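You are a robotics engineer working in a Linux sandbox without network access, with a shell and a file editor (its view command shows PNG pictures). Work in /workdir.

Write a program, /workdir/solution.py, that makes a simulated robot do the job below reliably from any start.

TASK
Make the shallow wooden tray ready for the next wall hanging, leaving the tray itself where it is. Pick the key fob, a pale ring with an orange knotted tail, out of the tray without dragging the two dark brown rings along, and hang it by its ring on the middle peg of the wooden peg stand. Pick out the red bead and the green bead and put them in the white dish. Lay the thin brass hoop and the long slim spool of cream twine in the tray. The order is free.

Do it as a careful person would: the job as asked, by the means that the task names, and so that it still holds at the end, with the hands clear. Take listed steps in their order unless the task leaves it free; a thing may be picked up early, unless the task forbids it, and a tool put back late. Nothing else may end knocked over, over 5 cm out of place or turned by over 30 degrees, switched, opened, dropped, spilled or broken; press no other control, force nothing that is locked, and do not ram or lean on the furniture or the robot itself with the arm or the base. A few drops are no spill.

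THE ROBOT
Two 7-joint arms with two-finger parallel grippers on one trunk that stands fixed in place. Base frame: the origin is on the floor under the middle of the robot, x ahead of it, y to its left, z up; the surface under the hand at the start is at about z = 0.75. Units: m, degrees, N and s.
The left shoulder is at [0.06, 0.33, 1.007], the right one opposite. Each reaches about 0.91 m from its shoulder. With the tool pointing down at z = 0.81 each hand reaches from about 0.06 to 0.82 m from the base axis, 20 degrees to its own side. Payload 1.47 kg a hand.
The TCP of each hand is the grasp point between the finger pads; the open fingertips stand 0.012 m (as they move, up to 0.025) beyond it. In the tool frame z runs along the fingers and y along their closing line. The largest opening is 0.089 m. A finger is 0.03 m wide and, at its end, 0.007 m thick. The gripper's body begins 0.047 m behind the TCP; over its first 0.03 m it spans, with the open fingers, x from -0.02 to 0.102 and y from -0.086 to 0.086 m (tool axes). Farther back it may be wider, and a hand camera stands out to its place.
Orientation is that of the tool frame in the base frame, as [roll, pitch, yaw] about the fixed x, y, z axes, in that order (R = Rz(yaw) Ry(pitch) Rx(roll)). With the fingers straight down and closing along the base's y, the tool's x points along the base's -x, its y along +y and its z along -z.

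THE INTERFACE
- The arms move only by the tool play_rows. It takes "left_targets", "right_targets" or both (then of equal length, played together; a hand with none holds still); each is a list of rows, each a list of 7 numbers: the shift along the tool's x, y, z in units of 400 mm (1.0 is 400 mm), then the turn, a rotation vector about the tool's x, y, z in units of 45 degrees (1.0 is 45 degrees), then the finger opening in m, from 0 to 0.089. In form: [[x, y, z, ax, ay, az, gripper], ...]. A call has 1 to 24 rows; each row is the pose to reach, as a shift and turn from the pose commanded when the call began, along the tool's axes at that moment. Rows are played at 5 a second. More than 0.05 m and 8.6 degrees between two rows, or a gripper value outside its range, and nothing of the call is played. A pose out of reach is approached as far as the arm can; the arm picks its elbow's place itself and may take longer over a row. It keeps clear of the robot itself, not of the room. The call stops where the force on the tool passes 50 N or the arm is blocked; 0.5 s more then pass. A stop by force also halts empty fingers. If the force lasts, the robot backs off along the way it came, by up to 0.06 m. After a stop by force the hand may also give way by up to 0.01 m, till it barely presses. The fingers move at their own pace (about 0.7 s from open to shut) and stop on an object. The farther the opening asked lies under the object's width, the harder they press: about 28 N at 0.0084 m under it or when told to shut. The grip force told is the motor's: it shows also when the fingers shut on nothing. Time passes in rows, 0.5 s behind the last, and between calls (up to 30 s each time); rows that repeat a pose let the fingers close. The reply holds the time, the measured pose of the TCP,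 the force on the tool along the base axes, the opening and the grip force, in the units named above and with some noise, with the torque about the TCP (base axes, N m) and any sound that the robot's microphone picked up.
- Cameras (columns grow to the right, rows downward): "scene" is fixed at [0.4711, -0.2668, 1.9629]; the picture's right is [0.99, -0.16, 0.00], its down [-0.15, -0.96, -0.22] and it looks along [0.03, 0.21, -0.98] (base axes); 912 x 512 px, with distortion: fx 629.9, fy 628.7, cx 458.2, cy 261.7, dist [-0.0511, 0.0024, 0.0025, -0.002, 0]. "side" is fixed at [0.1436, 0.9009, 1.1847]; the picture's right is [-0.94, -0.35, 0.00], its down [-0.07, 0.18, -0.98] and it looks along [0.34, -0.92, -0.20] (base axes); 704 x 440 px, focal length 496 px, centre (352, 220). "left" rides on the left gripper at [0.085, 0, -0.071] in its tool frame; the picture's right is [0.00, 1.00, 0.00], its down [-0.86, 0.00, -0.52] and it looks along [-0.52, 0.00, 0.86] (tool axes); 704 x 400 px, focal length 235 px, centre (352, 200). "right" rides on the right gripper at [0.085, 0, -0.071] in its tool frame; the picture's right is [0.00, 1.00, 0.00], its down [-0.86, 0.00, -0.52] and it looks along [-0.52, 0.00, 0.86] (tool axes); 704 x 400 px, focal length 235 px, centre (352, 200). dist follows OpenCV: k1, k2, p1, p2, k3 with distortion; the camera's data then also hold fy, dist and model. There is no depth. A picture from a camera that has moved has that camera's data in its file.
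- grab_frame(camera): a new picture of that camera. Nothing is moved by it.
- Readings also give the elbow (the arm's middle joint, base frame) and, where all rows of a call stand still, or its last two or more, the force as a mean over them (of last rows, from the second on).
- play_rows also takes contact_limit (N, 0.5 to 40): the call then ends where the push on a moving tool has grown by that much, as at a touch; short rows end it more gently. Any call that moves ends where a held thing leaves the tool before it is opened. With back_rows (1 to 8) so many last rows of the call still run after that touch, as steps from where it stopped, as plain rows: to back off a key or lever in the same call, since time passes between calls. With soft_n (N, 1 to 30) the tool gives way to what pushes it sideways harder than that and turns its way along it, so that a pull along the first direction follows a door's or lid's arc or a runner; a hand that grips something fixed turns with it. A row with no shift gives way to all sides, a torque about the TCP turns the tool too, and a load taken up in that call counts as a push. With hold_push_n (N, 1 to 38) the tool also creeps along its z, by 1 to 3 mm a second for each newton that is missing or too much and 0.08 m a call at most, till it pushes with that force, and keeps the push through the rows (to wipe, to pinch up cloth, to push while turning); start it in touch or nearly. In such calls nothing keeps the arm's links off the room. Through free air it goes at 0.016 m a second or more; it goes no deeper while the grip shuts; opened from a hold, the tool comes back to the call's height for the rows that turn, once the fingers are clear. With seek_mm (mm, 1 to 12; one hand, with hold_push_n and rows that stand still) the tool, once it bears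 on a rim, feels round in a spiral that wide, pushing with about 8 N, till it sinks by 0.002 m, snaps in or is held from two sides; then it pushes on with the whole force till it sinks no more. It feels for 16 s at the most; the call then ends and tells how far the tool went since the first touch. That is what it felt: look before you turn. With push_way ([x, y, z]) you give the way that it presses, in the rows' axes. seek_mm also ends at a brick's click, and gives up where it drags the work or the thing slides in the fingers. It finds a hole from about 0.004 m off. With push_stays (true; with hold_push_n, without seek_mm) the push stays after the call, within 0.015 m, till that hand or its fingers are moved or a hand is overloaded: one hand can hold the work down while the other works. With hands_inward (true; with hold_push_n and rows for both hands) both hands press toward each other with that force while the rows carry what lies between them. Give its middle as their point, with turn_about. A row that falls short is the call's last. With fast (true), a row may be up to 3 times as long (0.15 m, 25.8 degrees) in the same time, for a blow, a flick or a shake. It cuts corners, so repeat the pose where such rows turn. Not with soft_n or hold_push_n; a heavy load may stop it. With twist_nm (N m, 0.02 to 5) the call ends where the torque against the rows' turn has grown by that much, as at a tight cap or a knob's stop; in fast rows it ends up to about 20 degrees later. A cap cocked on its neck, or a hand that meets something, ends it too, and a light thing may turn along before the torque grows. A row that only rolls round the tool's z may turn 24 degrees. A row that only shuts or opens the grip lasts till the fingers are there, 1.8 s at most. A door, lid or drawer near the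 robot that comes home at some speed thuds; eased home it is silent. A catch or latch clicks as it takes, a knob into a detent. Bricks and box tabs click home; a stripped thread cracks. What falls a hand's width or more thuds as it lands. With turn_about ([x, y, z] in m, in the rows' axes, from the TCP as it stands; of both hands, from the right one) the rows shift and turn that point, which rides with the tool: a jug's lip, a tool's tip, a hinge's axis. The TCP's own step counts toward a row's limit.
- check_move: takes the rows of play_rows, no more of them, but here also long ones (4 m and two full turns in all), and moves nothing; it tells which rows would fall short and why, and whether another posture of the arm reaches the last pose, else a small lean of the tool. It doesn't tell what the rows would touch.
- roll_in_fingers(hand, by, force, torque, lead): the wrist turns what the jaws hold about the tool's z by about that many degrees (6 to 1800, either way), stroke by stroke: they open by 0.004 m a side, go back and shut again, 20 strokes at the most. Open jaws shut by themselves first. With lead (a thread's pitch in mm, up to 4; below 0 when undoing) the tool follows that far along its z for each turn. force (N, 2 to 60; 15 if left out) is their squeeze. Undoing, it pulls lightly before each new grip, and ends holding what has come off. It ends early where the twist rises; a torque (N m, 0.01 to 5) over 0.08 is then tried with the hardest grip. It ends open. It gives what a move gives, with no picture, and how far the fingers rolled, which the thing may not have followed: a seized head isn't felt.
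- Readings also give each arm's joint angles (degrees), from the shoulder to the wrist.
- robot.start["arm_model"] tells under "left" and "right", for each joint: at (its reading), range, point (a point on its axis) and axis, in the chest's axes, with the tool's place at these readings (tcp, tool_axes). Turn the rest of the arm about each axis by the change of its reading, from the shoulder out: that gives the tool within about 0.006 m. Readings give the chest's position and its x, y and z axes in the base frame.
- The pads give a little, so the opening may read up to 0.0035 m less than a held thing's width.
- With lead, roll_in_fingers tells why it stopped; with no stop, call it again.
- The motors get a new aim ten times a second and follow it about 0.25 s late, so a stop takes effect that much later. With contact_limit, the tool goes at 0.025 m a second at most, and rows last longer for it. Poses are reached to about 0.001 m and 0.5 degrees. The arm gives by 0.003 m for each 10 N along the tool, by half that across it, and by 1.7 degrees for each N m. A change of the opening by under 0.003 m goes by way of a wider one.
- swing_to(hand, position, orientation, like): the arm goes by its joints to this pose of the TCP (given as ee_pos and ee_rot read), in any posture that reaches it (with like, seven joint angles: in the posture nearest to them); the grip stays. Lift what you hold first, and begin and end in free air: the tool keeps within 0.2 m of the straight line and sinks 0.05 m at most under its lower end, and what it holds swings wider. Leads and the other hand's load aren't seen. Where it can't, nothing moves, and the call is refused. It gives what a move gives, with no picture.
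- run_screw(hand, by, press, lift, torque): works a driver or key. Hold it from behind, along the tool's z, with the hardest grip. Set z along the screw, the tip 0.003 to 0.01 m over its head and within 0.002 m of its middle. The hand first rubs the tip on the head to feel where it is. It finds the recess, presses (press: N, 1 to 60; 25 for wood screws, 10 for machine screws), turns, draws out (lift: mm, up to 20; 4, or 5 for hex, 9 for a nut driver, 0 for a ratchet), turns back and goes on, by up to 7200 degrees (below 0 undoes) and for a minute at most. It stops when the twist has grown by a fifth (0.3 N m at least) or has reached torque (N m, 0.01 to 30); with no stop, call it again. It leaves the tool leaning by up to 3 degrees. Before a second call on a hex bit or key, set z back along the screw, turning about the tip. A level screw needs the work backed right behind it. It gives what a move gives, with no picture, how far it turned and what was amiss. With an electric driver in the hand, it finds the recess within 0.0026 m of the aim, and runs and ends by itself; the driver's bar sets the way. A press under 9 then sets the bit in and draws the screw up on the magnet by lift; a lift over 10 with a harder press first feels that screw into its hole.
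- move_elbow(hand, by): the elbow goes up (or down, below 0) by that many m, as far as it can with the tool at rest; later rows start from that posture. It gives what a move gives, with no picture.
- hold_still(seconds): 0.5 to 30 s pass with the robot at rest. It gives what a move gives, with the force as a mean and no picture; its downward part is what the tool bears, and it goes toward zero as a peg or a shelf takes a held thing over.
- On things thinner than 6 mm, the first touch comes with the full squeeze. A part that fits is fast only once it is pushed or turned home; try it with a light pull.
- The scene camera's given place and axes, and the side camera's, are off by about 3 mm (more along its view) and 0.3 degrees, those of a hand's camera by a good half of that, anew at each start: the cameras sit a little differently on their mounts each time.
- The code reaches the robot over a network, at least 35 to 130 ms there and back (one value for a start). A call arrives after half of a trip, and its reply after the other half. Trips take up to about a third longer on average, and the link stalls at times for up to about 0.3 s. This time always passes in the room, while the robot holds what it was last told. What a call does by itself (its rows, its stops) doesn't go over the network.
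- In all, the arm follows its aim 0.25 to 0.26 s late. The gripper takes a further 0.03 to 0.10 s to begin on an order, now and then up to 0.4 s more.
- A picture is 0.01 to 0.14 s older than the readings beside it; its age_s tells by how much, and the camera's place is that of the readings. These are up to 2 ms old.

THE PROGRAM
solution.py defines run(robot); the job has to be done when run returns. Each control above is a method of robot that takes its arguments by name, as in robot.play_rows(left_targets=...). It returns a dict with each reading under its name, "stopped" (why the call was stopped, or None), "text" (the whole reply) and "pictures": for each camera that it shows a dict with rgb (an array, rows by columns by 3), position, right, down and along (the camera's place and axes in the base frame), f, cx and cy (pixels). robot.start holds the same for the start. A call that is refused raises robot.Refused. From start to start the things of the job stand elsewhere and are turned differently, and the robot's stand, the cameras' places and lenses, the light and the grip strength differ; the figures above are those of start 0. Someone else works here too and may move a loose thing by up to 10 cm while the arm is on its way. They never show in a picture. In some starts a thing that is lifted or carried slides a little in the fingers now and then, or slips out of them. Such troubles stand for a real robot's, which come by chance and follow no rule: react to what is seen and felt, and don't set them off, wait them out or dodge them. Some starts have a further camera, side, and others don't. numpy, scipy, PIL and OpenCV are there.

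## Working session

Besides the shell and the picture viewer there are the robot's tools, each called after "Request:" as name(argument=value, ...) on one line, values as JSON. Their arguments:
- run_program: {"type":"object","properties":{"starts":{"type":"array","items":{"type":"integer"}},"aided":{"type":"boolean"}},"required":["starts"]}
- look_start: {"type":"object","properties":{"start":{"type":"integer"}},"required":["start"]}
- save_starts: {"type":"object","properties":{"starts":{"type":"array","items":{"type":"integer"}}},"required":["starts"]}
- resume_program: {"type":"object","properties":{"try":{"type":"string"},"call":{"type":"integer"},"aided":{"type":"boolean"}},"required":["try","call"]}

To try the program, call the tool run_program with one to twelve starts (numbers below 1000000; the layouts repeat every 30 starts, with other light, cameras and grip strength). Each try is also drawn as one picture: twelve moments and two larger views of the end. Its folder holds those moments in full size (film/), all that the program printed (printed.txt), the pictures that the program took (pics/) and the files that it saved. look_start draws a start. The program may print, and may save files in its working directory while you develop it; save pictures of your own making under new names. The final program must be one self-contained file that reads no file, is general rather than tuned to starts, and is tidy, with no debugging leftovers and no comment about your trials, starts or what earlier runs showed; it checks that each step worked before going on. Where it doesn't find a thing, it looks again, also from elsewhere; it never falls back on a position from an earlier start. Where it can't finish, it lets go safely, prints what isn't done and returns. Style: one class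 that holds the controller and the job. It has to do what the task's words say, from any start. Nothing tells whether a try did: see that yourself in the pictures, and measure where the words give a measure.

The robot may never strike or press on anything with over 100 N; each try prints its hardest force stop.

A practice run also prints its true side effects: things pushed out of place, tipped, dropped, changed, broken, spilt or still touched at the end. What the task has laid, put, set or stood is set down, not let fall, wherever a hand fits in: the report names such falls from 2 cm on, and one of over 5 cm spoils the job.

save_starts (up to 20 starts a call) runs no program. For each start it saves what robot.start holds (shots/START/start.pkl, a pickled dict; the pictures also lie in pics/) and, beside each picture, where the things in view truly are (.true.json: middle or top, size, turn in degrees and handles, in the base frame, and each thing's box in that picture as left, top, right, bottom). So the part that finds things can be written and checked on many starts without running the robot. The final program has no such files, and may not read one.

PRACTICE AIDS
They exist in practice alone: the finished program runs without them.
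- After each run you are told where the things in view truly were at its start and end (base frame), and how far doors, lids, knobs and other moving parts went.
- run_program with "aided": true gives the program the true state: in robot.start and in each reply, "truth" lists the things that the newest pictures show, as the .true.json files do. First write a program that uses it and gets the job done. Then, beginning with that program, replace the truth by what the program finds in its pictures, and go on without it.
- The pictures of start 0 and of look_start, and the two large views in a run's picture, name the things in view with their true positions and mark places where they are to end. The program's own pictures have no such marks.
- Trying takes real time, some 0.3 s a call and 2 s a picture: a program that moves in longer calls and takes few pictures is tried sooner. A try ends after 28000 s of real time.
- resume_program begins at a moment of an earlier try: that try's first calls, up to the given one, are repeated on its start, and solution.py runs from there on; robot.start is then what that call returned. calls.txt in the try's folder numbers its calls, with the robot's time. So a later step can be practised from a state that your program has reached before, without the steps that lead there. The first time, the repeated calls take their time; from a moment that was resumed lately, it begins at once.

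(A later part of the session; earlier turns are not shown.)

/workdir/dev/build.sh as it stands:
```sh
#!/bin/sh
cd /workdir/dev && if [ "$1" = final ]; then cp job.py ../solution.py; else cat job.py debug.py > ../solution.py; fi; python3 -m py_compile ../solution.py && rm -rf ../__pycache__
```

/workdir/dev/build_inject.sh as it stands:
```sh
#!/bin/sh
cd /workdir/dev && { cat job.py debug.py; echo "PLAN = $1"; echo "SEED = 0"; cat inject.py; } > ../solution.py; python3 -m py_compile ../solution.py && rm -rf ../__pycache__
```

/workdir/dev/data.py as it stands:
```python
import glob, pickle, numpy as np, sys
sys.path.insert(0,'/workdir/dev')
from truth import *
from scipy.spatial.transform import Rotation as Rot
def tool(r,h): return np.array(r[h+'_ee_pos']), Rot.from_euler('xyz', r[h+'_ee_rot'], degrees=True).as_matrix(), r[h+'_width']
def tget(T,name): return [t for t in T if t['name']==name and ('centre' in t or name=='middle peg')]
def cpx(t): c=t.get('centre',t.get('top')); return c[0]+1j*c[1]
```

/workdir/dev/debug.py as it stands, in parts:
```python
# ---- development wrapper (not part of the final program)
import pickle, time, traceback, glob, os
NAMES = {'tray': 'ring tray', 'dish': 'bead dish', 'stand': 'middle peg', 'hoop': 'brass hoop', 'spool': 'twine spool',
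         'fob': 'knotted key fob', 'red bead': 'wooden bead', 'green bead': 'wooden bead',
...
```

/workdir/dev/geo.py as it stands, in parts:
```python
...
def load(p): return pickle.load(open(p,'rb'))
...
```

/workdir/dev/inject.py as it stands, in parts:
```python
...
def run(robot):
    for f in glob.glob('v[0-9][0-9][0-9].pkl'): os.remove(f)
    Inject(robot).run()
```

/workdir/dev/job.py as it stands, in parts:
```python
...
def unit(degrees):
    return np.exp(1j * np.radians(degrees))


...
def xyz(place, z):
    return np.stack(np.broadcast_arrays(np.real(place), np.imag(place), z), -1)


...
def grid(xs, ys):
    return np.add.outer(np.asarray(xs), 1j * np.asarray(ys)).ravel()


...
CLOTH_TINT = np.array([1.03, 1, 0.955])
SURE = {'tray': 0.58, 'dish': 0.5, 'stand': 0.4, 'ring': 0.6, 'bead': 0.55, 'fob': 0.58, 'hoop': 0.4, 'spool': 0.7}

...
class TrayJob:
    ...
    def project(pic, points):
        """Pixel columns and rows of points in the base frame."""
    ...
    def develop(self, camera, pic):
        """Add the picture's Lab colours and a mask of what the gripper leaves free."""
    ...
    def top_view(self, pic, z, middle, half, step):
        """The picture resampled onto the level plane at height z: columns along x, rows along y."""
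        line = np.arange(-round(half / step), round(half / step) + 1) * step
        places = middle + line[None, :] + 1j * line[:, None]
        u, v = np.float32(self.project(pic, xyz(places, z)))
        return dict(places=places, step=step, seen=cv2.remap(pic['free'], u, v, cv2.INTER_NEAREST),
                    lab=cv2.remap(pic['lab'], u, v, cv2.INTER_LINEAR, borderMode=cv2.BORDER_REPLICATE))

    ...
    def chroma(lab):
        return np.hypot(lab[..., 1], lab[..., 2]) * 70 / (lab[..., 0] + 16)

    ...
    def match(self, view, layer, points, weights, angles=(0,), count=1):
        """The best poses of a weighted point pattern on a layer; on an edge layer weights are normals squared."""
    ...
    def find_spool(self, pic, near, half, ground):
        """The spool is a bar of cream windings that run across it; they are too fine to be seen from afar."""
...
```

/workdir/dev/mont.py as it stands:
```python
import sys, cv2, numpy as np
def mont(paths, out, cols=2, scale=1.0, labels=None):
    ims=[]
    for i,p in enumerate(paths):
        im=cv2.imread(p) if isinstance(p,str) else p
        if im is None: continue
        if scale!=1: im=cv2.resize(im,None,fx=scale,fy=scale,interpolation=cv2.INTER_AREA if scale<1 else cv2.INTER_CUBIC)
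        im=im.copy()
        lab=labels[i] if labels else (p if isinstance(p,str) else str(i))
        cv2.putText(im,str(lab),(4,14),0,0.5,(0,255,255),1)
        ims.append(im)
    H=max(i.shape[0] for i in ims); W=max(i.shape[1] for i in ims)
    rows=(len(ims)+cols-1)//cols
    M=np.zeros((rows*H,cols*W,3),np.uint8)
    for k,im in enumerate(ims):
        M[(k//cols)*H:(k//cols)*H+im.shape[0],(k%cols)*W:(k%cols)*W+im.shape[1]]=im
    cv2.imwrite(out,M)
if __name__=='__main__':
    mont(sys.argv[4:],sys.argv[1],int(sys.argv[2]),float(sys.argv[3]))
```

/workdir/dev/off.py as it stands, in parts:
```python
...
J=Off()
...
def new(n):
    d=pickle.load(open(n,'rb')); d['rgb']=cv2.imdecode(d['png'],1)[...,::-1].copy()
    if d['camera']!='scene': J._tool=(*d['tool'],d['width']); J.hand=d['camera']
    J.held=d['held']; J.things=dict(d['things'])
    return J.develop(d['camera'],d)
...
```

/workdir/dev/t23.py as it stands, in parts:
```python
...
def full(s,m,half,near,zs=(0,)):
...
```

```bash
cd /workdir/dev && cat > t_sp_vis.py <<'E'
from off import *
from mont import mont
items={i[0][14:-4]:i for i in pickle.load(open('spool_set.pkl','rb'))}
ims=[];labs=[]
for key in ['019_start10/v020','021_start14/v045','021_start16/v046','019_start8/v023']:
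    f,G,near,half,ground,tr=items[key]; J.gains=G; pic=new(f)
    view=J.top_view(pic,ground+0.028,near,0.12,0.0007)
    light, soft = view['lab'][..., 0], cv2.GaussianBlur(view['lab'], (0, 0), 2.5)
    cream = (J.chroma(soft) < 19) & (soft[..., 0] > 0.4 * ndimage.maximum_filter(soft[..., 0], 31))
    slope = J.slope(cv2.GaussianBlur(light - soft[..., 0], (0, 0), 0.7)) * ndimage.minimum_filter(cream, 7)
    stripes = ndimage.gaussian_filter(slope ** 2, 3.5) / (ndimage.gaussian_filter(abs(slope) ** 2, 3.5) + 1.5)
    stripes = (stripes / np.maximum(abs(stripes), 0.5))
    ims.append(np.uint8(cv2.cvtColor(view['lab'],cv2.COLOR_Lab2BGR)*255)); labs.append(key)
    hsv=np.stack([(np.angle(stripes,deg=True)%360)/2,np.full(stripes.shape,255),abs(stripes)*255],-1).astype(np.uint8)
    ims.append(cv2.cvtColor(hsv,cv2.COLOR_HSV2BGR)); labs.append('')
mont(ims,'m1.png',4,1.1,labs)
E
python3 t_sp_vis.py
```

```text
(no output)
```

View /workdir/dev/m1.png

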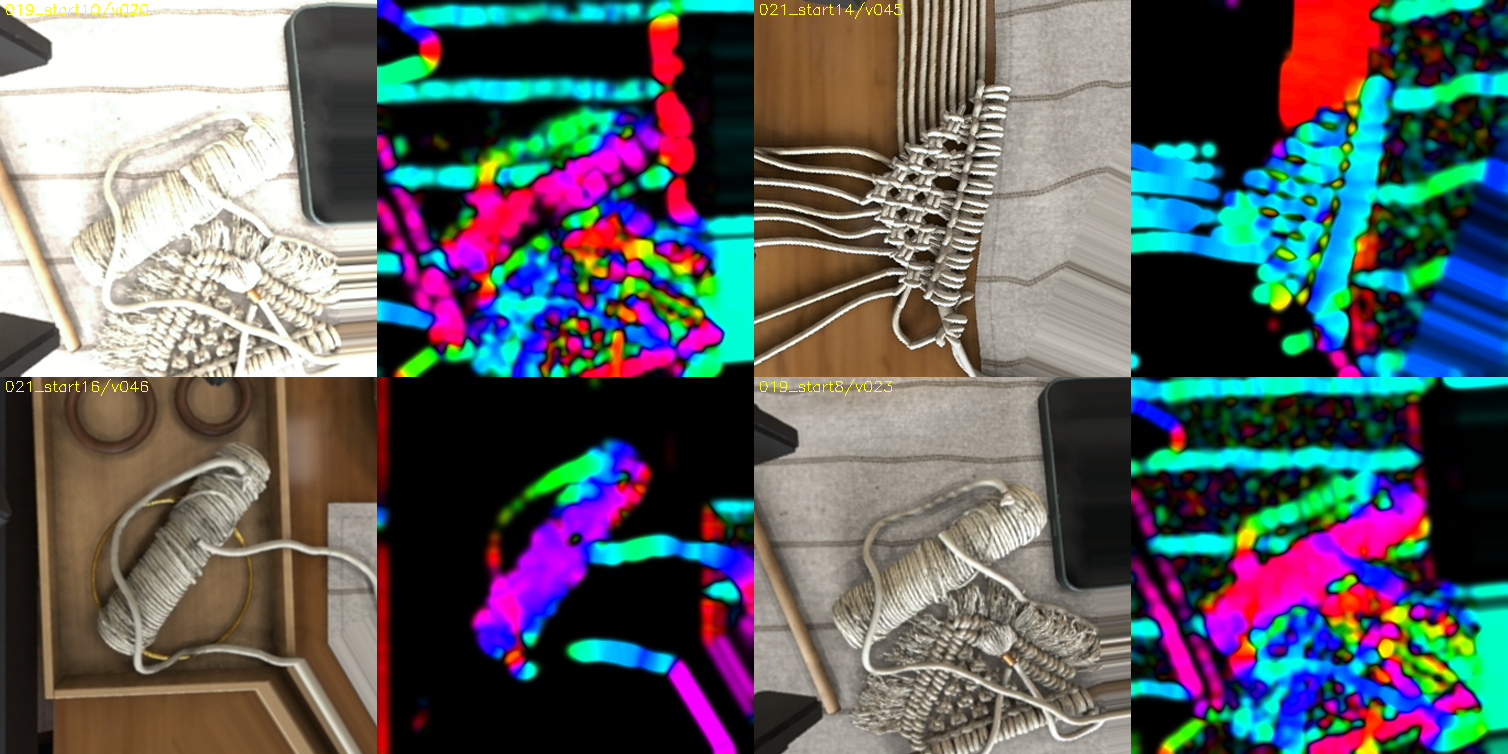

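```bash
cd /workdir/dev && cat > t_sp4.py <<'E'
from off import *
from multiprocessing import Pool
items=pickle.load(open('spool_set.pkl','rb'))
def one(it):
    cv2.setNumThreads(1)
    f,G,near,half,ground,tr=it; J.gains=G; pic=new(f); out=[]
    for g in J.find_spool(pic,near,0.12 if half>0.1 else 0.04,ground):
        if g['score']<0.45: continue
        true=bool(tr) and abs(g['at']-tr[0])<0.045
        if not true and tr and abs(g['at']-tr[0])<0.06: continue
        pl=g['at']+(np.arange(-0.07,0.07,0.0005)[None,:]+1j*np.linspace(-0.008,0.008,9)[:,None])*unit(g['angle'])
        lab=cv2.remap(pic['lab'],*np.float32(J.project(pic,xyz(pl,ground+0.032))),cv2.INTER_LINEAR)
        L=np.log(lab[...,0]+8); 
        hp=L-ndimage.gaussian_filter1d(L,10,1); mid=ndimage.gaussian_filter1d(hp,2,1)
        sp=(abs(np.fft.rfft(hp*np.hanning(hp.shape[1]),axis=1))**2).mean(0); fr=np.fft.rfftfreq(hp.shape[1],0.5)
        cross=np.median((np.diff(np.sign(L-ndimage.gaussian_filter1d(L,4,1)),axis=1)!=0).sum(1))
        out.append((true,f[14:-4],half,round(g['score'],2),round(float(np.median(abs(hp))),3),round(float(np.median(abs(mid))),3),round(float(np.median(abs(mid))/np.median(abs(hp))),2),round(1/((sp*fr).sum()/sp.sum()),1),cross))
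    return out
if __name__=='__main__':
    with Pool(2) as P: res=sum(P.map(one,items),[])
    for t in (True,False):
        R=np.array([r[3:] for r in res if r[0]==t],float); print(t,len(R)); print(np.percentile(R,[0,5,50,95,100],axis=0).round(3))
    for r in res:
        if not r[0] and r[3]>0.54: print(r)
E
export OMP_NUM_THREADS=1; time python3 t_sp4.py
```

```text
True 164
[[6.400e-01 2.600e-02 1.800e-02 3.200e-01 2.900e+00 5.400e+01]
 [7.620e-01 6.800e-02 3.900e-02 3.800e-01 3.400e+00 6.615e+01]
 [8.500e-01 1.140e-01 5.800e-02 4.900e-01 4.800e+00 7.950e+01]
 [9.200e-01 1.870e-01 7.600e-02 6.380e-01 7.100e+00 8.985e+01]
 [9.600e-01 2.450e-01 8.400e-02 7.200e-01 8.300e+00 9.300e+01]]
False 76
[[4.50e-01 1.90e-02 1.40e-02 5.80e-01 3.70e+00 2.00e+01]
 [4.60e-01 3.20e-02 2.50e-02 6.05e-01 4.10e+00 4.20e+01]
 [5.10e-01 9.60e-02 6.90e-02 7.15e-01 5.95e+00 5.90e+01]
 [5.82e-01 1.64e-01 1.01e-01 8.20e-01 8.90e+00 7.10e+01]
 [6.20e-01 2.53e-01 1.74e-01 8.40e-01 9.30e+00 7.30e+01]]
(np.False_, '017_start2/v026', 0.12, np.float64(0.56), 0.102, 0.078, 0.77, np.float64(7.9), np.float64(42.0))
(np.False_, '018_start4/v020', 0.12, np.float64(0.56), 0.136, 0.08, 0.59, np.float64(4.1), np.float64(70.0))
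(np.False_, '019_start12/v045', 0.02, np.float64(0.55), 0.081, 0.054, 0.67, np.float64(5.7), np.float64(65.0))
(np.False_, '021_start13/v054', 0.12, np.float64(0.58), 0.115, 0.077, 0.67, np.float64(5.3), np.float64(62.0))
(np.False_, '021_start13/v055', 0.02, np.float64(0.56), 0.068, 0.055, 0.8, np.float64(6.7), np.float64(63.0))
(np.False_, '021_start14/v045', 0.12, np.float64(0.62), 0.253, 0.174, 0.69, np.float64(5.9), np.float64(53.0))
(np.False_, '021_start14/v046', 0.12, np.float64(0.59), 0.111, 0.077, 0.69, np.float64(4.6), np.float64(67.0))
(np.False_, '021_start14/v054', 0.12, np.float64(0.57), 0.106, 0.07, 0.66, np.float64(9.3), np.float64(58.0))
(np.False_, '021_start14/v055', 0.12, np.float64(0.56), 0.106, 0.07, 0.66, np.float64(9.2), np.float64(56.0))
(np.False_, '021_start16/v044', 0.02, np.float64(0.56), 0.075, 0.051, 0.68, np.float64(6.4), np.float64(58.0))
(np.False_, '021_start17/v058', 0.02, np.float64(0.56), 0.034, 0.025, 0.73, np.float64(5.6), np.float64(61.0))
(np.False_, '021_start17/v060', 0.02, np.float64(0.59), 0.032, 0.025, 0.77, np.float64(5.8), np.float64(60.0))
(False, '022_start23/v020', 0.12, np.float64(0.61), 0.168, 0.13, 0.78, np.float64(7.7), np.float64(45.0))
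(False, '022_start23/v021', 0.12, np.float64(0.58), 0.172, 0.137, 0.8, np.float64(7.8), np.float64(43.0))
real	0m35.300s
user	1m6.147s
sys	0m2.614s
```

```bash
cd /workdir/dev && cat > t_sp5.py <<'E'
from off import *
from multiprocessing import Pool
items=pickle.load(open('spool_set.pkl','rb'))
hard=['019_start10/v020','019_start10/v019','019_start10/v021','021_start14/v045','021_start14/v046','021_start16/v046','021_start16/v047','021_start17/v060','022_start23/v020','018_start4/v020','021_start13/v054','019_start8/v026','017_start2/v024','019_start12/v041','021_start15/v049','022_start22/v021','021_start14/v052','021_start18/v052','018_start5/v024','019_start12/v040','022_start20/v021']
items=[i for i in items if i[0][14:-4] in hard]
def find_spool(self, pic, near, half, ground, kb=0.0, floor=1.5, kmid=0, sig=2.5, sat=0, ends=-0.15, sides=-0.3, pre=0.7):
    view = self.top_view(pic, ground + 0.028, near, half + 0.1, 0.0007)
    light, soft = view['lab'][..., 0]-kb*view['lab'][...,2], cv2.GaussianBlur(view['lab'], (0, 0), 2.5)
    cream = (self.chroma(soft) < 19) & (soft[..., 0] > 0.4 * ndimage.maximum_filter(soft[..., 0], 31))
    base=cv2.GaussianBlur(light,(0,0),sig)
    slope = self.slope(cv2.GaussianBlur(light - base, (0, 0), pre)) * ndimage.minimum_filter(cream, 7)
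    fl=floor*np.interp(soft[...,0],(88,98),(1,1-sat))
    stripes = ndimage.gaussian_filter(slope ** 2, 3.5) / (ndimage.gaussian_filter(abs(slope) ** 2+kmid*abs(self.slope(base))**2, 3.5) + fl)
    stripes = (stripes / np.maximum(abs(stripes), 0.5))[::3, ::3]
    view = dict(places=view['places'][::3, ::3], seen=view['seen'][::3, ::3], step=3 * view['step'])
    along, across = np.linspace(-0.074, 0.074, 38), np.linspace(-0.011, 0.011, 5)
    parts = ((grid(along, across), 1.0), (grid(0.8 * along, (-0.022, -0.018, 0.018, 0.022)), sides),
             (grid((-0.092, -0.085, 0.085, 0.092), across), ends))
    return self.match(view, stripes, np.concatenate([points for points, _ in parts]),
                      np.concatenate([np.full(len(points), weight / len(points)) for points, weight in parts]),
                      np.arange(0, 180, 6), 2)
CONF=eval(sys.argv[1])
def one(it):
    cv2.setNumThreads(1)
    f,G,near,half,ground,tr=it; J.gains=G; pic=new(f); out=[]; rgb=pic['rgb']
    for m,rgb in (('none',rgb),('bright',np.clip(rgb*1.12,0,255).astype(np.uint8)),('blur',cv2.GaussianBlur(rgb,(0,0),0.6))):
        p=J.develop(pic['camera'],dict(pic,rgb=rgb))
        for k,c in enumerate(CONF):
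            fo=find_spool(J,p,near,0.05,ground,**c)
            vis=tr and abs(tr[0]-near)<0.045
            good=[g for g in fo if tr and abs(g['at']-tr[0])<0.045]; bad=[g for g in fo if not tr or abs(g['at']-tr[0])>0.06]
            e=(good[0]['at']-tr[0])/unit(good[0]['angle'])*1000 if good else 99
            out.append((f[14:-4],m,k,vis,good[0]['score'] if good else 0,e,max([g['score'] for g in bad],default=0)))
    return out
if __name__=='__main__':
    with Pool(2) as P: res=sum(P.map(one,items),[])
    for k,c in enumerate(CONF):
        print(c)
        for m in dict.fromkeys(r[1] for r in res):
            R=[r for r in res if r[1]==m and r[2]==k]; V=[r for r in R if r[3]]
            print('   ',m,len(V),'true',np.round(np.percentile([r[4] for r in V],[0,20,50]),2),'along',np.round(np.percentile([abs(np.real(r[5])) for r in V],[50,80,100])),'across',np.round(np.percentile([abs(np.imag(r[5])) for r in V],[50,100]),1),'false',np.round(np.percentile([r[6] for r in R],[80,100]),2),
                  'worst',min(V,key=lambda r:r[4])[0],max(R,key=lambda r:r[6])[0])
E
export OMP_NUM_THREADS=1; time python3 t_sp5.py "[{},dict(kb=0.6,sat=0.9),dict(kb=0.6,sat=0.9,kmid=1),dict(kb=0.6,sat=0.9,kmid=2),dict(kb=0.6,sat=0.9,kmid=1,sig=1.5,floor=0.6),dict(kb=0.6,sat=0.9,kmid=0.5,sig=1.5,floor=0.6,ends=-0.3),dict(kb=0.6,sat=0.9,kmid=3,floor=0.7,pre=0.4,ends=-0.3)]"
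```

```text
{}
    none 16 true [0.72 0.77 0.82] along [ 2.  8. 24.] across [1.3 4.3] false [0.6  0.67] worst 021_start16/v047 022_start20/v021
    bright 16 true [0.61 0.75 0.82] along [ 2. 20. 23.] across [1.4 4.6] false [0.56 0.63] worst 019_start10/v020 022_start22/v021
    blur 16 true [0.68 0.72 0.8 ] along [ 4. 23. 30.] across [1.5 4.3] false [0.54 0.63] worst 021_start16/v047 022_start22/v021
{'kb': 0.6, 'sat': 0.9}
    none 16 true [0.72 0.77 0.82] along [ 2.  6. 23.] across [1.2 4.1] false [0.6  0.67] worst 021_start16/v047 022_start20/v021
    bright 16 true [0.73 0.77 0.82] along [ 2.  8. 24.] across [1.3 4.3] false [0.57 0.64] worst 021_start16/v047 021_start14/v045
    blur 16 true [0.69 0.75 0.8 ] along [ 4. 23. 30.] across [1.3 3.8] false [0.58 0.63] worst 021_start16/v047 022_start22/v021
{'kb': 0.6, 'sat': 0.9, 'kmid': 1}
    none 16 true [0.66 0.76 0.81] along [ 2.  6. 12.] across [1.1 3.9] false [0.55 0.64] worst 021_start16/v047 022_start20/v021
    bright 16 true [0.66 0.76 0.8 ] along [ 2.  6. 24.] across [1.2 4.2] false [0.55 0.63] worst 021_start16/v047 022_start20/v021
    blur 16 true [0.6  0.71 0.74] along [ 2.  7. 28.] across [1.2 3.7] false [0.51 0.61] worst 021_start16/v047 022_start20/v021
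{'kb': 0.6, 'sat': 0.9, 'kmid': 2}
    none 16 true [0.6  0.71 0.75] along [2. 6. 8.] across [1.1 3.7] false [0.51 0.59] worst 021_start16/v047 022_start20/v021
    bright 16 true [0.61 0.69 0.76] along [ 2.  7. 22.] across [1.1 4.1] false [0.52 0.59] worst 021_start16/v047 022_start20/v021
    blur 16 true [0.53 0.62 0.66] along [ 2.  6. 29.] across [1.2 3.6] false [0.47 0.55] worst 021_start16/v047 022_start20/v021
{'kb': 0.6, 'sat': 0.9, 'kmid': 1, 'sig': 1.5, 'floor': 0.6}
    none 16 true [0.54 0.62 0.69] along [2. 6. 9.] across [1.2 3.5] false [0.36 0.49] worst 021_start16/v047 022_start20/v021
    bright 16 true [0.54 0.6  0.69] along [ 2.  6. 11.] across [1.2 3.5] false [0.36 0.48] worst 021_start16/v047 022_start20/v021
    blur 16 true [0.45 0.48 0.58] along [ 3.  6. 28.] across [1.3 3.5] false [0.31 0.43] worst 021_start16/v047 022_start20/v021
{'kb': 0.6, 'sat': 0.9, 'kmid': 0.5, 'sig': 1.5, 'floor': 0.6, 'ends': -0.3}
    none 16 true [0.63 0.71 0.75] along [2. 4. 7.] across [1.1 3.8] false [0.54 0.65] worst 021_start16/v047 022_start20/v021
    bright 16 true [0.63 0.7  0.76] along [ 2.  5. 23.] across [1.1 4.4] false [0.52 0.65] worst 021_start16/v047 022_start20/v021
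    blur 16 true [0.55 0.62 0.68] along [ 2.  6. 29.] across [1.1 3.5] false [0.46 0.59] worst 021_start16/v047 022_start20/v021
{'kb': 0.6, 'sat': 0.9, 'kmid': 3, 'floor': 0.7, 'pre': 0.4, 'ends': -0.3}
    none 16 true [0.65 0.73 0.78] along [2. 5. 7.] across [1.1 3.9] false [0.58 0.7 ] worst 021_start16/v047 022_start20/v021
    bright 16 true [0.65 0.74 0.78] along [ 2.  6. 23.] across [1.2 4.4] false [0.57 0.7 ] worst 021_start16/v047 022_start20/v021
    blur 16 true [0.58 0.65 0.71] along [ 2.  7. 29.] across [1.  3.5] false [0.55 0.67] worst 021_start16/v047 022_start20/v021
real	1m30.248s
user	2m31.676s
sys	0m0.741s
```

```bash
cd /workdir/dev && python3 - <<'E'
s=open('job.py').read()
def rep(a,b,n=1):
    global s
    assert s.count(a)==n,(a,s.count(a))
    s=s.replace(a,b)
rep("""        light, soft = view['lab'][..., 0], cv2.GaussianBlur(view['lab'], (0, 0), 2.5)
        cream = (self.chroma(soft) < 19) & (soft[..., 0] > 0.4 * ndimage.maximum_filter(soft[..., 0], 31))
        slope = self.slope(cv2.GaussianBlur(light - soft[..., 0], (0, 0), 0.7)) * ndimage.minimum_filter(cream, 7)
        stripes = ndimage.gaussian_filter(slope ** 2, 3.5) / (ndimage.gaussian_filter(abs(slope) ** 2, 3.5) + 1.5)
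""","""        soft, blue = cv2.GaussianBlur(view['lab'], (0, 0), 2.5), np.float32([1, 0, -0.6])  # blue is the last to wash out
        cream = (self.chroma(soft) < 19) & (soft[..., 0] > 0.4 * ndimage.maximum_filter(soft[..., 0], 31))
        fine = self.slope(cv2.GaussianBlur((view['lab'] - soft) @ blue, (0, 0), 0.7)) * ndimage.minimum_filter(cream, 7)
        rest = abs(self.slope(soft @ blue)) ** 2 + np.interp(soft[..., 0], (88, 98), (1.5, 0.15))
        stripes = ndimage.gaussian_filter(fine ** 2, 3.5) / ndimage.gaussian_filter(abs(fine) ** 2 + rest, 3.5)
""")
open('job.py','w').write(s)
E
sed -i "s/abs(g\['at'\]-tr\[0\])>0.06\]/abs(g['at']-tr[0])>0.075]/" t_sp.py; export OMP_NUM_THREADS=1; time python3 t_sp.py all
```

```text
none 0.12 89 true [0.71 0.75 0.84] along [1. 3. 8.] across [1.3 4.2] false [0.5  0.58] worst 021_start16/v046 021_start14/v046
none 0.02 35 true [0.66 0.74 0.81] along [ 2.  6. 25.] across [1.1 2.5] false [0.51 0.52] worst 021_start16/v047 021_start16/v044
bright 0.12 89 true [0.72 0.76 0.84] along [ 1.  4. 23.] across [1.3 4.3] false [0.5  0.57] worst 021_start16/v046 022_start23/v020
bright 0.02 35 true [0.66 0.75 0.82] along [ 2.  6. 25.] across [1.1 2.6] false [0.51 0.58] worst 021_start16/v047 021_start17/v060
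blur 0.12 89 true [0.64 0.69 0.8 ] along [1. 3. 6.] across [1.2 4. ] false [0.47 0.55] worst 021_start16/v046 021_start14/v045
blur 0.02 35 true [0.6  0.68 0.79] along [ 2.  7. 30.] across [1.1 2.6] false [0.47 0.51] worst 021_start16/v047 021_start17/v060
dark 0.12 89 true [0.69 0.73 0.83] along [1. 4. 6.] across [1.3 4. ] false [0.48 0.56] worst 021_start16/v046 022_start23/v020
dark 0.02 35 true [0.64 0.71 0.8 ] along [ 2.  7. 24.] across [1.2 2.4] false [0.46 0.51] worst 021_start16/v047 021_start16/v044
real	3m33.254s
user	6m32.429s
sys	0m16.964s
```

```bash
cd /workdir/dev && sed -i "s/'hoop': 0.4, 'spool': 0.7}/'hoop': 0.4, 'spool': 0.65}/" job.py && grep -n "^SURE" job.py && python3 - <<'E'
s=open('debug.py').read()
s=s.replace("import pickle, time, traceback, glob, os\n","""import pickle, time, traceback, glob, os, builtins


def print(*args):
    with open('log.txt', 'a') as f: builtins.print(*args, file=f)
    if not str(args[0]).startswith((' ', '==')): builtins.print(*args)

""")
s=s.replace("    for f in glob.glob('v[0-9][0-9][0-9].pkl'): os.remove(f)","    for f in glob.glob('v[0-9][0-9][0-9].pkl') + glob.glob('log.txt'): os.remove(f)")
open('debug.py','w').write(s)
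s=open('inject.py').read()
s=s.replace("    for f in glob.glob('v[0-9][0-9][0-9].pkl'): os.remove(f)","    for f in glob.glob('v[0-9][0-9][0-9].pkl') + glob.glob('log.txt'): os.remove(f)")
open('inject.py','w').write(s)
E
./build.sh
```

```text
85:SURE = {'tray': 0.58, 'dish': 0.5, 'stand': 0.4, 'ring': 0.6, 'bead': 0.55, 'fob': 0.58, 'hoop': 0.4, 'spool': 0.65}
```

Request:
run_program(starts=[25,26,27,28,29,1000,20011,300123,512345,777777])

```text
start 25: the program ran to its end; ended at 281 s after 131 calls; force stops 0; side effects: none; picture: runs/023_start25/film.png
truly, at the start (base frame, m): knotted key fob middle [0.318, 0.058, 0.761], turned 5.0 degrees; middle peg top [0.725, -0.13, 1.138], turned -90.0 degrees; wooden bead middle [0.391, 0.094, 0.767], turned -85.0 degrees; bead dish middle [0.56, -0.03, 0.767], turned 90.0 degrees; wooden bead middle [0.396, 0.03, 0.767], turned -85.0 degrees; brass hoop middle [0.415, -0.345, 0.752], turned 140.0 degrees; ring tray top [0.35, 0.101, 0.755], turned -85.0 degrees; twine spool middle [0.714, 0.32, 0.77], turned -124.0 degrees; ring tray middle [0.35, 0.101, 0.763], turned -85.0 degrees; small wooden ring middle [0.304, 0.178, 0.761], turned -85.0 degrees; large wooden ring middle [0.379, 0.179, 0.761], turned -85.0 degrees
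truly, at the end (base frame, m): knotted key fob middle [0.735, -0.129, 1.079], turned -90.0 degrees; middle peg top [0.725, -0.13, 1.138], turned -90.0 degrees; wooden bead middle [0.543, -0.054, 0.766], turned -69.0 degrees; bead dish middle [0.56, -0.03, 0.767], turned 90.0 degrees; wooden bead middle [0.592, -0.019, 0.766], turned -56.0 degrees; brass hoop middle [0.35, 0.053, 0.758], turned 139.0 degrees; ring tray top [0.351, 0.101, 0.755], turned -85.0 degrees; twine spool middle [0.341, 0.065, 0.778], turned -137.0 degrees; ring tray middle [0.351, 0.101, 0.763], turned -85.0 degrees; small wooden ring middle [0.304, 0.178, 0.761], turned -85.0 degrees; large wooden ring middle [0.38, 0.179, 0.761], turned -85.0 degrees; working cord middle [0.403, 0.438, 0.752]; working cord middle [0.412, 0.429, 0.752]; working cord middle [0.42, 0.421, 0.752]; working cord middle [0.427, 0.413, 0.752]; working cord middle [0.436, 0.414, 0.752]
truly, parts that move: phone side button slides from 0 (shut) to 1 (open) mm: -0 at the start, -0 to -0 on the way, -0 at the end
All is in its place.

start 26: the program ran to its end; ended at 305 s after 143 calls; force stops 0; side effects: none; picture: runs/023_start26/film.png
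truly, at the start (base frame, m): knotted key fob middle [0.248, -0.079, 0.761], turned 8.0 degrees; middle peg top [0.675, -0.18, 1.138], turned -90.0 degrees; wooden bead middle [0.318, -0.039, 0.767], turned -82.0 degrees; bead dish middle [0.51, -0.08, 0.767], turned 90.0 degrees; wooden bead middle [0.327, -0.103, 0.767], turned -82.0 degrees; brass hoop middle [0.319, -0.308, 0.752], turned 173.0 degrees; ring tray top [0.277, -0.035, 0.755], turned -82.0 degrees; twine spool middle [0.664, 0.27, 0.77], turned -124.0 degrees; ring tray middle [0.277, -0.035, 0.763], turned -82.0 degrees; small wooden ring middle [0.226, 0.039, 0.761], turned -82.0 degrees; large wooden ring middle [0.301, 0.044, 0.761], turned -82.0 degrees
truly, at the end (base frame, m): knotted key fob middle [0.684, -0.177, 1.079], turned -90.0 degrees; middle peg top [0.675, -0.18, 1.138], turned -90.0 degrees; wooden bead middle [0.488, -0.105, 0.766], turned -66.0 degrees; bead dish middle [0.51, -0.08, 0.767], turned 90.0 degrees; wooden bead middle [0.54, -0.068, 0.766], turned -79.0 degrees; brass hoop middle [0.275, -0.082, 0.758], turned 177.0 degrees; ring tray top [0.278, -0.034, 0.755], turned -82.0 degrees; twine spool middle [0.283, -0.083, 0.778], turned -121.0 degrees; ring tray middle [0.278, -0.034, 0.763], turned -82.0 degrees; small wooden ring middle [0.227, 0.039, 0.761], turned -82.0 degrees; large wooden ring middle [0.302, 0.045, 0.761], turned -82.0 degrees; half-knotted macrame middle [0.382, 0.533, 0.762], turned 90.0 degrees; working cord middle [0.353, 0.388, 0.752]; working cord middle [0.362, 0.379, 0.752]; working cord middle [0.37, 0.371, 0.752]; working cord middle [0.386, 0.364, 0.752]
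truly, parts that move: phone side button slides from 0 (shut) to 1 (open) mm: -0 at the start, -0 to -0 on the way, -0 at the end
hoop: the fingers do not hold it.
All is in its place.

start 27: the program ran to its end; ended at 264 s after 119 calls; force stops 0; side effects: none; picture: runs/023_start27/film.png
truly, at the start (base frame, m): knotted key fob middle [0.312, 0.012, 0.761], turned 7.0 degrees; middle peg top [0.725, -0.18, 1.138], turned -90.0 degrees; wooden bead middle [0.383, 0.051, 0.767], turned -83.0 degrees; bead dish middle [0.56, -0.08, 0.767], turned 90.0 degrees; wooden bead middle [0.391, -0.014, 0.767], turned -83.0 degrees; brass hoop middle [0.351, -0.279, 0.752], turned 99.0 degrees; ring tray top [0.342, 0.056, 0.755], turned -83.0 degrees; twine spool middle [0.714, 0.27, 0.77], turned -124.0 degrees; ring tray middle [0.342, 0.056, 0.763], turned -83.0 degrees; small wooden ring middle [0.293, 0.131, 0.761], turned -83.0 degrees; large wooden ring middle [0.368, 0.135, 0.761], turned -83.0 degrees
truly, at the end (base frame, m): knotted key fob middle [0.735, -0.18, 1.079], turned -89.0 degrees; middle peg top [0.725, -0.18, 1.138], turned -90.0 degrees; wooden bead middle [0.593, -0.068, 0.766], turned -67.0 degrees; bead dish middle [0.56, -0.08, 0.767], turned 90.0 degrees; wooden bead middle [0.543, -0.106, 0.766], turned -54.0 degrees; brass hoop middle [0.338, 0.007, 0.758], turned 99.0 degrees; ring tray top [0.342, 0.056, 0.755], turned -83.0 degrees; twine spool middle [0.334, 0.017, 0.778], turned -137.0 degrees; ring tray middle [0.342, 0.056, 0.763], turned -83.0 degrees; small wooden ring middle [0.293, 0.131, 0.761], turned -83.0 degrees; large wooden ring middle [0.368, 0.135, 0.761], turned -83.0 degrees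; working cord middle [0.403, 0.388, 0.752]; working cord middle [0.412, 0.379, 0.752]; half-knotted macrame middle [0.432, 0.533, 0.762], turned 90.0 degrees; working cord middle [0.42, 0.371, 0.752]; working cord middle [0.427, 0.363, 0.752]
truly, parts that move: phone side button slides from 0 (shut) to 1 (open) mm: -0 at the start, -0 to -0 on the way, -0 at the end
All is in its place.

start 28: the program ran to its end; ended at 280 s after 119 calls; force stops 0; side effects: none; picture: runs/023_start28/film.png
truly, at the start (base frame, m): knotted key fob middle [0.401, -0.007, 0.761], turned -178.0 degrees; middle peg top [0.725, -0.18, 1.138], turned -90.0 degrees; wooden bead middle [0.327, -0.039, 0.767], turned 92.0 degrees; bead dish middle [0.56, -0.08, 0.767], turned 90.0 degrees; wooden bead middle [0.324, 0.026, 0.767], turned 92.0 degrees; brass hoop middle [0.371, -0.423, 0.752], turned -42.0 degrees; ring tray top [0.367, -0.048, 0.755], turned 92.0 degrees; twine spool middle [0.714, 0.27, 0.77], turned -124.0 degrees; ring tray middle [0.367, -0.048, 0.763], turned 92.0 degrees; small wooden ring middle [0.41, -0.126, 0.761], turned 92.0 degrees; large wooden ring middle [0.335, -0.124, 0.761], turned 92.0 degrees
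truly, at the end (base frame, m): knotted key fob middle [0.734, -0.18, 1.079], turned -90.0 degrees; middle peg top [0.725, -0.18, 1.138], turned -90.0 degrees; wooden bead middle [0.592, -0.071, 0.766], turned 75.0 degrees; bead dish middle [0.56, -0.08, 0.767], turned 90.0 degrees; wooden bead middle [0.549, -0.103, 0.766], turned -23.0 degrees; brass hoop middle [0.374, -0.003, 0.758], turned -41.0 degrees; ring tray top [0.367, -0.048, 0.755], turned 92.0 degrees; twine spool middle [0.379, -0.015, 0.779], turned -146.0 degrees; ring tray middle [0.367, -0.048, 0.763], turned 92.0 degrees; small wooden ring middle [0.41, -0.126, 0.761], turned 92.0 degrees; large wooden ring middle [0.335, -0.124, 0.761], turned 92.0 degrees; working cord middle [0.403, 0.388, 0.752]; working cord middle [0.412, 0.379, 0.752]; half-knotted macrame middle [0.432, 0.533, 0.762], turned 90.0 degrees; working cord middle [0.42, 0.371, 0.752]; working cord middle [0.427, 0.363, 0.752]
truly, parts that move: phone side button slides from 0 (shut) to 1 (open) mm: -0 at the start, -0 to -0 on the way, -0 at the end
All is in its place.

start 29: the program ran to its end; ended at 277 s after 125 calls; force stops 0; side effects: none; picture: runs/023_start29/film.png
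truly, at the start (base frame, m): knotted key fob middle [0.455, 0.06, 0.761], turned -180.0 degrees; middle peg top [0.775, -0.18, 1.138], turned -90.0 degrees; wooden bead middle [0.38, 0.03, 0.767], turned 90.0 degrees; bead dish middle [0.61, -0.08, 0.767], turned 90.0 degrees; wooden bead middle [0.38, 0.095, 0.767], turned 90.0 degrees; brass hoop middle [0.404, -0.43, 0.752], turned -89.0 degrees; ring tray top [0.42, 0.02, 0.755], turned 90.0 degrees; twine spool middle [0.764, 0.27, 0.77], turned -124.0 degrees; ring tray middle [0.42, 0.02, 0.763], turned 90.0 degrees; small wooden ring middle [0.46, -0.06, 0.761], turned 90.0 degrees; large wooden ring middle [0.385, -0.055, 0.761], turned 90.0 degrees
truly, at the end (base frame, m): knotted key fob middle [0.783, -0.18, 1.079], turned -90.0 degrees; middle peg top [0.775, -0.18, 1.138], turned -90.0 degrees; wooden bead middle [0.644, -0.066, 0.766], turned 127.0 degrees; bead dish middle [0.61, -0.08, 0.767], turned 90.0 degrees; wooden bead middle [0.591, -0.103, 0.766], turned 114.0 degrees; brass hoop middle [0.43, 0.067, 0.758], turned -89.0 degrees; ring tray top [0.42, 0.02, 0.755], turned 90.0 degrees; twine spool middle [0.43, 0.052, 0.778], turned -144.0 degrees; ring tray middle [0.42, 0.02, 0.763], turned 90.0 degrees; small wooden ring middle [0.46, -0.06, 0.761], turned 90.0 degrees; large wooden ring middle [0.385, -0.055, 0.761], turned 90.0 degrees; working cord middle [0.453, 0.388, 0.752]; working cord middle [0.462, 0.379, 0.752]; working cord middle [0.349, 0.484, 0.738]; working cord middle [0.47, 0.371, 0.752]; half-knotted macrame middle [0.482, 0.533, 0.762], turned 90.0 degrees
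truly, parts that move: phone side button slides from 0 (shut) to 1 (open) mm: -0 at the start, -0 to -0 on the way, -0 at the end
All is in its place.

start 1000: the program ran to its end; ended at 288 s after 127 calls; force stops 0; side effects: none; picture: runs/023_start1000/film.png
truly, at the start (base frame, m): knotted key fob middle [0.446, 0.127, 0.761], turned 174.0 degrees; middle peg top [0.775, -0.13, 1.138], turned -90.0 degrees; wooden bead middle [0.368, 0.105, 0.767], turned 84.0 degrees; bead dish middle [0.61, -0.03, 0.767], turned 90.0 degrees; wooden bead middle [0.375, 0.17, 0.767], turned 84.0 degrees; brass hoop middle [0.374, -0.16, 0.752], turned -14.0 degrees; ring tray top [0.407, 0.091, 0.755], turned 84.0 degrees; twine spool middle [0.764, 0.32, 0.77], turned -124.0 degrees; ring tray middle [0.407, 0.091, 0.763], turned 84.0 degrees; small wooden ring middle [0.439, 0.008, 0.761], turned 84.0 degrees; large wooden ring middle [0.365, 0.02, 0.761], turned 84.0 degrees
truly, at the end (base frame, m): knotted key fob middle [0.785, -0.131, 1.078], turned -90.0 degrees; middle peg top [0.775, -0.13, 1.138], turned -90.0 degrees; wooden bead middle [0.638, -0.02, 0.766], turned 82.0 degrees; bead dish middle [0.61, -0.03, 0.767], turned 90.0 degrees; wooden bead middle [0.599, -0.051, 0.766], turned -17.0 degrees; brass hoop middle [0.419, 0.132, 0.758], turned -12.0 degrees; ring tray top [0.407, 0.091, 0.755], turned 84.0 degrees; twine spool middle [0.414, 0.116, 0.778], turned -147.0 degrees; ring tray middle [0.407, 0.091, 0.763], turned 84.0 degrees; small wooden ring middle [0.439, 0.008, 0.761], turned 84.0 degrees; large wooden ring middle [0.365, 0.02, 0.761], turned 84.0 degrees; working cord middle [0.453, 0.438, 0.752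]; working cord middle [0.462, 0.429, 0.752]; working cord middle [0.47, 0.421, 0.752]; working cord middle [0.477, 0.413, 0.752]; working cord middle [0.486, 0.414, 0.752]
truly, parts that move: phone side button slides from 0 (shut) to 1 (open) mm: -0 at the start, -0 to -0 on the way, -0 at the end
All is in its place.

start 20011: the program ran to its end; ended at 291 s after 133 calls; force stops 0; side effects: none; picture: runs/023_start20011/film.png
truly, at the start (base frame, m): knotted key fob middle [0.328, -0.038, 0.761], turned 4.0 degrees; middle peg top [0.725, -0.13, 1.138], turned -90.0 degrees; wooden bead middle [0.401, -0.003, 0.767], turned -86.0 degrees; bead dish middle [0.56, -0.03, 0.767], turned 90.0 degrees; wooden bead middle [0.405, -0.068, 0.767], turned -86.0 degrees; brass hoop middle [0.418, -0.328, 0.752], turned -94.0 degrees; ring tray top [0.36, 0.004, 0.755], turned -86.0 degrees; twine spool middle [0.714, 0.32, 0.77], turned -124.0 degrees; ring tray middle [0.36, 0.004, 0.763], turned -86.0 degrees; small wooden ring middle [0.315, 0.081, 0.761], turned -86.0 degrees; large wooden ring middle [0.39, 0.081, 0.761], turned -86.0 degrees
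truly, at the end (base frame, m): knotted key fob middle [0.734, -0.129, 1.079], turned -90.0 degrees; middle peg top [0.725, -0.13, 1.138], turned -90.0 degrees; wooden bead middle [0.542, -0.056, 0.766], turned -67.0 degrees; bead dish middle [0.56, -0.03, 0.767], turned 90.0 degrees; wooden bead middle [0.591, -0.022, 0.766], turned -67.0 degrees; brass hoop middle [0.353, -0.043, 0.758], turned -96.0 degrees; ring tray top [0.36, 0.004, 0.755], turned -86.0 degrees; twine spool middle [0.348, -0.04, 0.778], turned -143.0 degrees; ring tray middle [0.36, 0.004, 0.763], turned -86.0 degrees; small wooden ring middle [0.315, 0.081, 0.761], turned -86.0 degrees; large wooden ring middle [0.39, 0.081, 0.761], turned -86.0 degrees; working cord middle [0.403, 0.438, 0.752]; working cord middle [0.412, 0.429, 0.752]; working cord middle [0.42, 0.421, 0.752]; working cord middle [0.427, 0.413, 0.752]; working cord middle [0.436, 0.414, 0.752]
truly, parts that move: phone side button slides from 0 (shut) to 1 (open) mm: -0 at the start, -0 to -0 on the way, -0 at the end
All is in its place.

start 300123: the program ran to its end; ended at 294 s after 127 calls; force stops 0; side effects: none; picture: runs/023_start300123/film.png
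truly, at the start (base frame, m): knotted key fob middle [0.455, 0.06, 0.761], turned 180.0 degrees; middle peg top [0.775, -0.18, 1.138], turned -90.0 degrees; wooden bead middle [0.38, 0.03, 0.767], turned 90.0 degrees; bead dish middle [0.61, -0.08, 0.767], turned 90.0 degrees; wooden bead middle [0.38, 0.095, 0.767], turned 90.0 degrees; brass hoop middle [0.385, -0.264, 0.752], turned -66.0 degrees; ring tray top [0.42, 0.02, 0.755], turned 90.0 degrees; twine spool middle [0.764, 0.27, 0.77], turned -124.0 degrees; ring tray middle [0.42, 0.02, 0.763], turned 90.0 degrees; small wooden ring middle [0.46, -0.06, 0.761], turned 90.0 degrees; large wooden ring middle [0.385, -0.055, 0.761], turned 90.0 degrees
truly, at the end (base frame, m): knotted key fob middle [0.788, -0.18, 1.078], turned -91.0 degrees; middle peg top [0.775, -0.18, 1.138], turned -90.0 degrees; wooden bead middle [0.593, -0.108, 0.766], turned 116.0 degrees; bead dish middle [0.61, -0.08, 0.767], turned 90.0 degrees; wooden bead middle [0.641, -0.075, 0.766], turned 129.0 degrees; brass hoop middle [0.432, 0.064, 0.758], turned -67.0 degrees; ring tray top [0.42, 0.02, 0.755], turned 90.0 degrees; twine spool middle [0.423, 0.064, 0.779], turned -133.0 degrees; ring tray middle [0.42, 0.02, 0.763], turned 90.0 degrees; small wooden ring middle [0.46, -0.06, 0.761], turned 90.0 degrees; large wooden ring middle [0.385, -0.055, 0.761], turned 90.0 degrees; working cord middle [0.453, 0.388, 0.752]; working cord middle [0.462, 0.379, 0.752]; working cord middle [0.35, 0.484, 0.738]; working cord middle [0.47, 0.371, 0.752]; working cord middle [0.343, 0.514, 0.741]
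truly, parts that move: phone side button slides from 0 (shut) to 1 (open) mm: -0 at the start, -0 to -0 on the way, -0 at the end
All is in its place.

start 512345: the program ran to its end; ended at 288 s after 136 calls; force stops 0; side effects: none; picture: runs/023_start512345/film.png
truly, at the start (base frame, m): knotted key fob middle [0.288, -0.076, 0.761], turned -1.0 degrees; middle peg top [0.725, -0.18, 1.138], turned -90.0 degrees; wooden bead middle [0.363, -0.047, 0.767], turned -91.0 degrees; bead dish middle [0.56, -0.08, 0.767], turned 90.0 degrees; wooden bead middle [0.362, -0.112, 0.767], turned -91.0 degrees; brass hoop middle [0.349, -0.265, 0.752], turned -11.0 degrees; ring tray top [0.323, -0.037, 0.755], turned -91.0 degrees; twine spool middle [0.714, 0.27, 0.77], turned -124.0 degrees; ring tray middle [0.323, -0.037, 0.763], turned -91.0 degrees; small wooden ring middle [0.284, 0.043, 0.761], turned -91.0 degrees; large wooden ring middle [0.359, 0.038, 0.761], turned -91.0 degrees
truly, at the end (base frame, m): knotted key fob middle [0.735, -0.182, 1.079], turned -91.0 degrees; middle peg top [0.725, -0.18, 1.138], turned -90.0 degrees; wooden bead middle [0.543, -0.106, 0.766], turned -50.0 degrees; bead dish middle [0.56, -0.08, 0.767], turned 90.0 degrees; wooden bead middle [0.589, -0.07, 0.766], turned -64.0 degrees; brass hoop middle [0.327, -0.087, 0.758], turned -29.0 degrees; ring tray top [0.324, -0.037, 0.755], turned -90.0 degrees; twine spool middle [0.308, -0.074, 0.777], turned -138.0 degrees; ring tray middle [0.324, -0.037, 0.763], turned -90.0 degrees; small wooden ring middle [0.285, 0.044, 0.761], turned -90.0 degrees; large wooden ring middle [0.36, 0.038, 0.761], turned -90.0 degrees; working cord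 middle [0.403, 0.388, 0.752]; working cord middle [0.412, 0.379, 0.752]; working cord middle [0.42, 0.371, 0.752]; half-knotted macrame middle [0.432, 0.533, 0.762], turned 90.0 degrees; working cord middle [0.427, 0.363, 0.752]
truly, parts that move: phone side button slides from 0 (shut) to 1 (open) mm: -0 at the start, -0 to -0 on the way, -0 at the end
hoop: the fingers do not hold it.
All is in its place.

start 777777: the program ran to its end; ended at 275 s after 119 calls; force stops 0; side effects: none; picture: runs/023_start777777/film.png
truly, at the start (base frame, m): knotted key fob middle [0.312, 0.012, 0.761], turned 7.0 degrees; middle peg top [0.725, -0.18, 1.138], turned -90.0 degrees; wooden bead middle [0.383, 0.051, 0.767], turned -83.0 degrees; bead dish middle [0.56, -0.08, 0.767], turned 90.0 degrees; wooden bead middle [0.391, -0.013, 0.767], turned -83.0 degrees; brass hoop middle [0.351, -0.279, 0.752], turned 99.0 degrees; ring tray top [0.342, 0.056, 0.755], turned -83.0 degrees; twine spool middle [0.714, 0.27, 0.77], turned -124.0 degrees; ring tray middle [0.342, 0.056, 0.763], turned -83.0 degrees; small wooden ring middle [0.293, 0.131, 0.761], turned -83.0 degrees; large wooden ring middle [0.368, 0.135, 0.761], turned -83.0 degrees
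truly, at the end (base frame, m): knotted key fob middle [0.733, -0.18, 1.079], turned -90.0 degrees; middle peg top [0.725, -0.18, 1.138], turned -90.0 degrees; wooden bead middle [0.54, -0.105, 0.766], turned -69.0 degrees; bead dish middle [0.56, -0.08, 0.767], turned 90.0 degrees; wooden bead middle [0.592, -0.068, 0.766], turned -67.0 degrees; brass hoop middle [0.34, 0.007, 0.758], turned 98.0 degrees; ring tray top [0.342, 0.056, 0.755], turned -83.0 degrees; twine spool middle [0.337, 0.018, 0.778], turned -133.0 degrees; ring tray middle [0.342, 0.056, 0.763], turned -83.0 degrees; small wooden ring middle [0.293, 0.131, 0.761], turned -83.0 degrees; large wooden ring middle [0.368, 0.135, 0.761], turned -83.0 degrees; working cord middle [0.403, 0.388, 0.752]; working cord middle [0.412, 0.379, 0.752]; half-knotted macrame middle [0.432, 0.533, 0.762], turned 90.0 degrees; working cord middle [0.42, 0.371, 0.752]; working cord middle [0.427, 0.363, 0.752]
truly, parts that move: phone side button slides from 0 (shut) to 1 (open) mm: -0 at the start, -0 to -0 on the way, -0 at the end
All is in its place.
```

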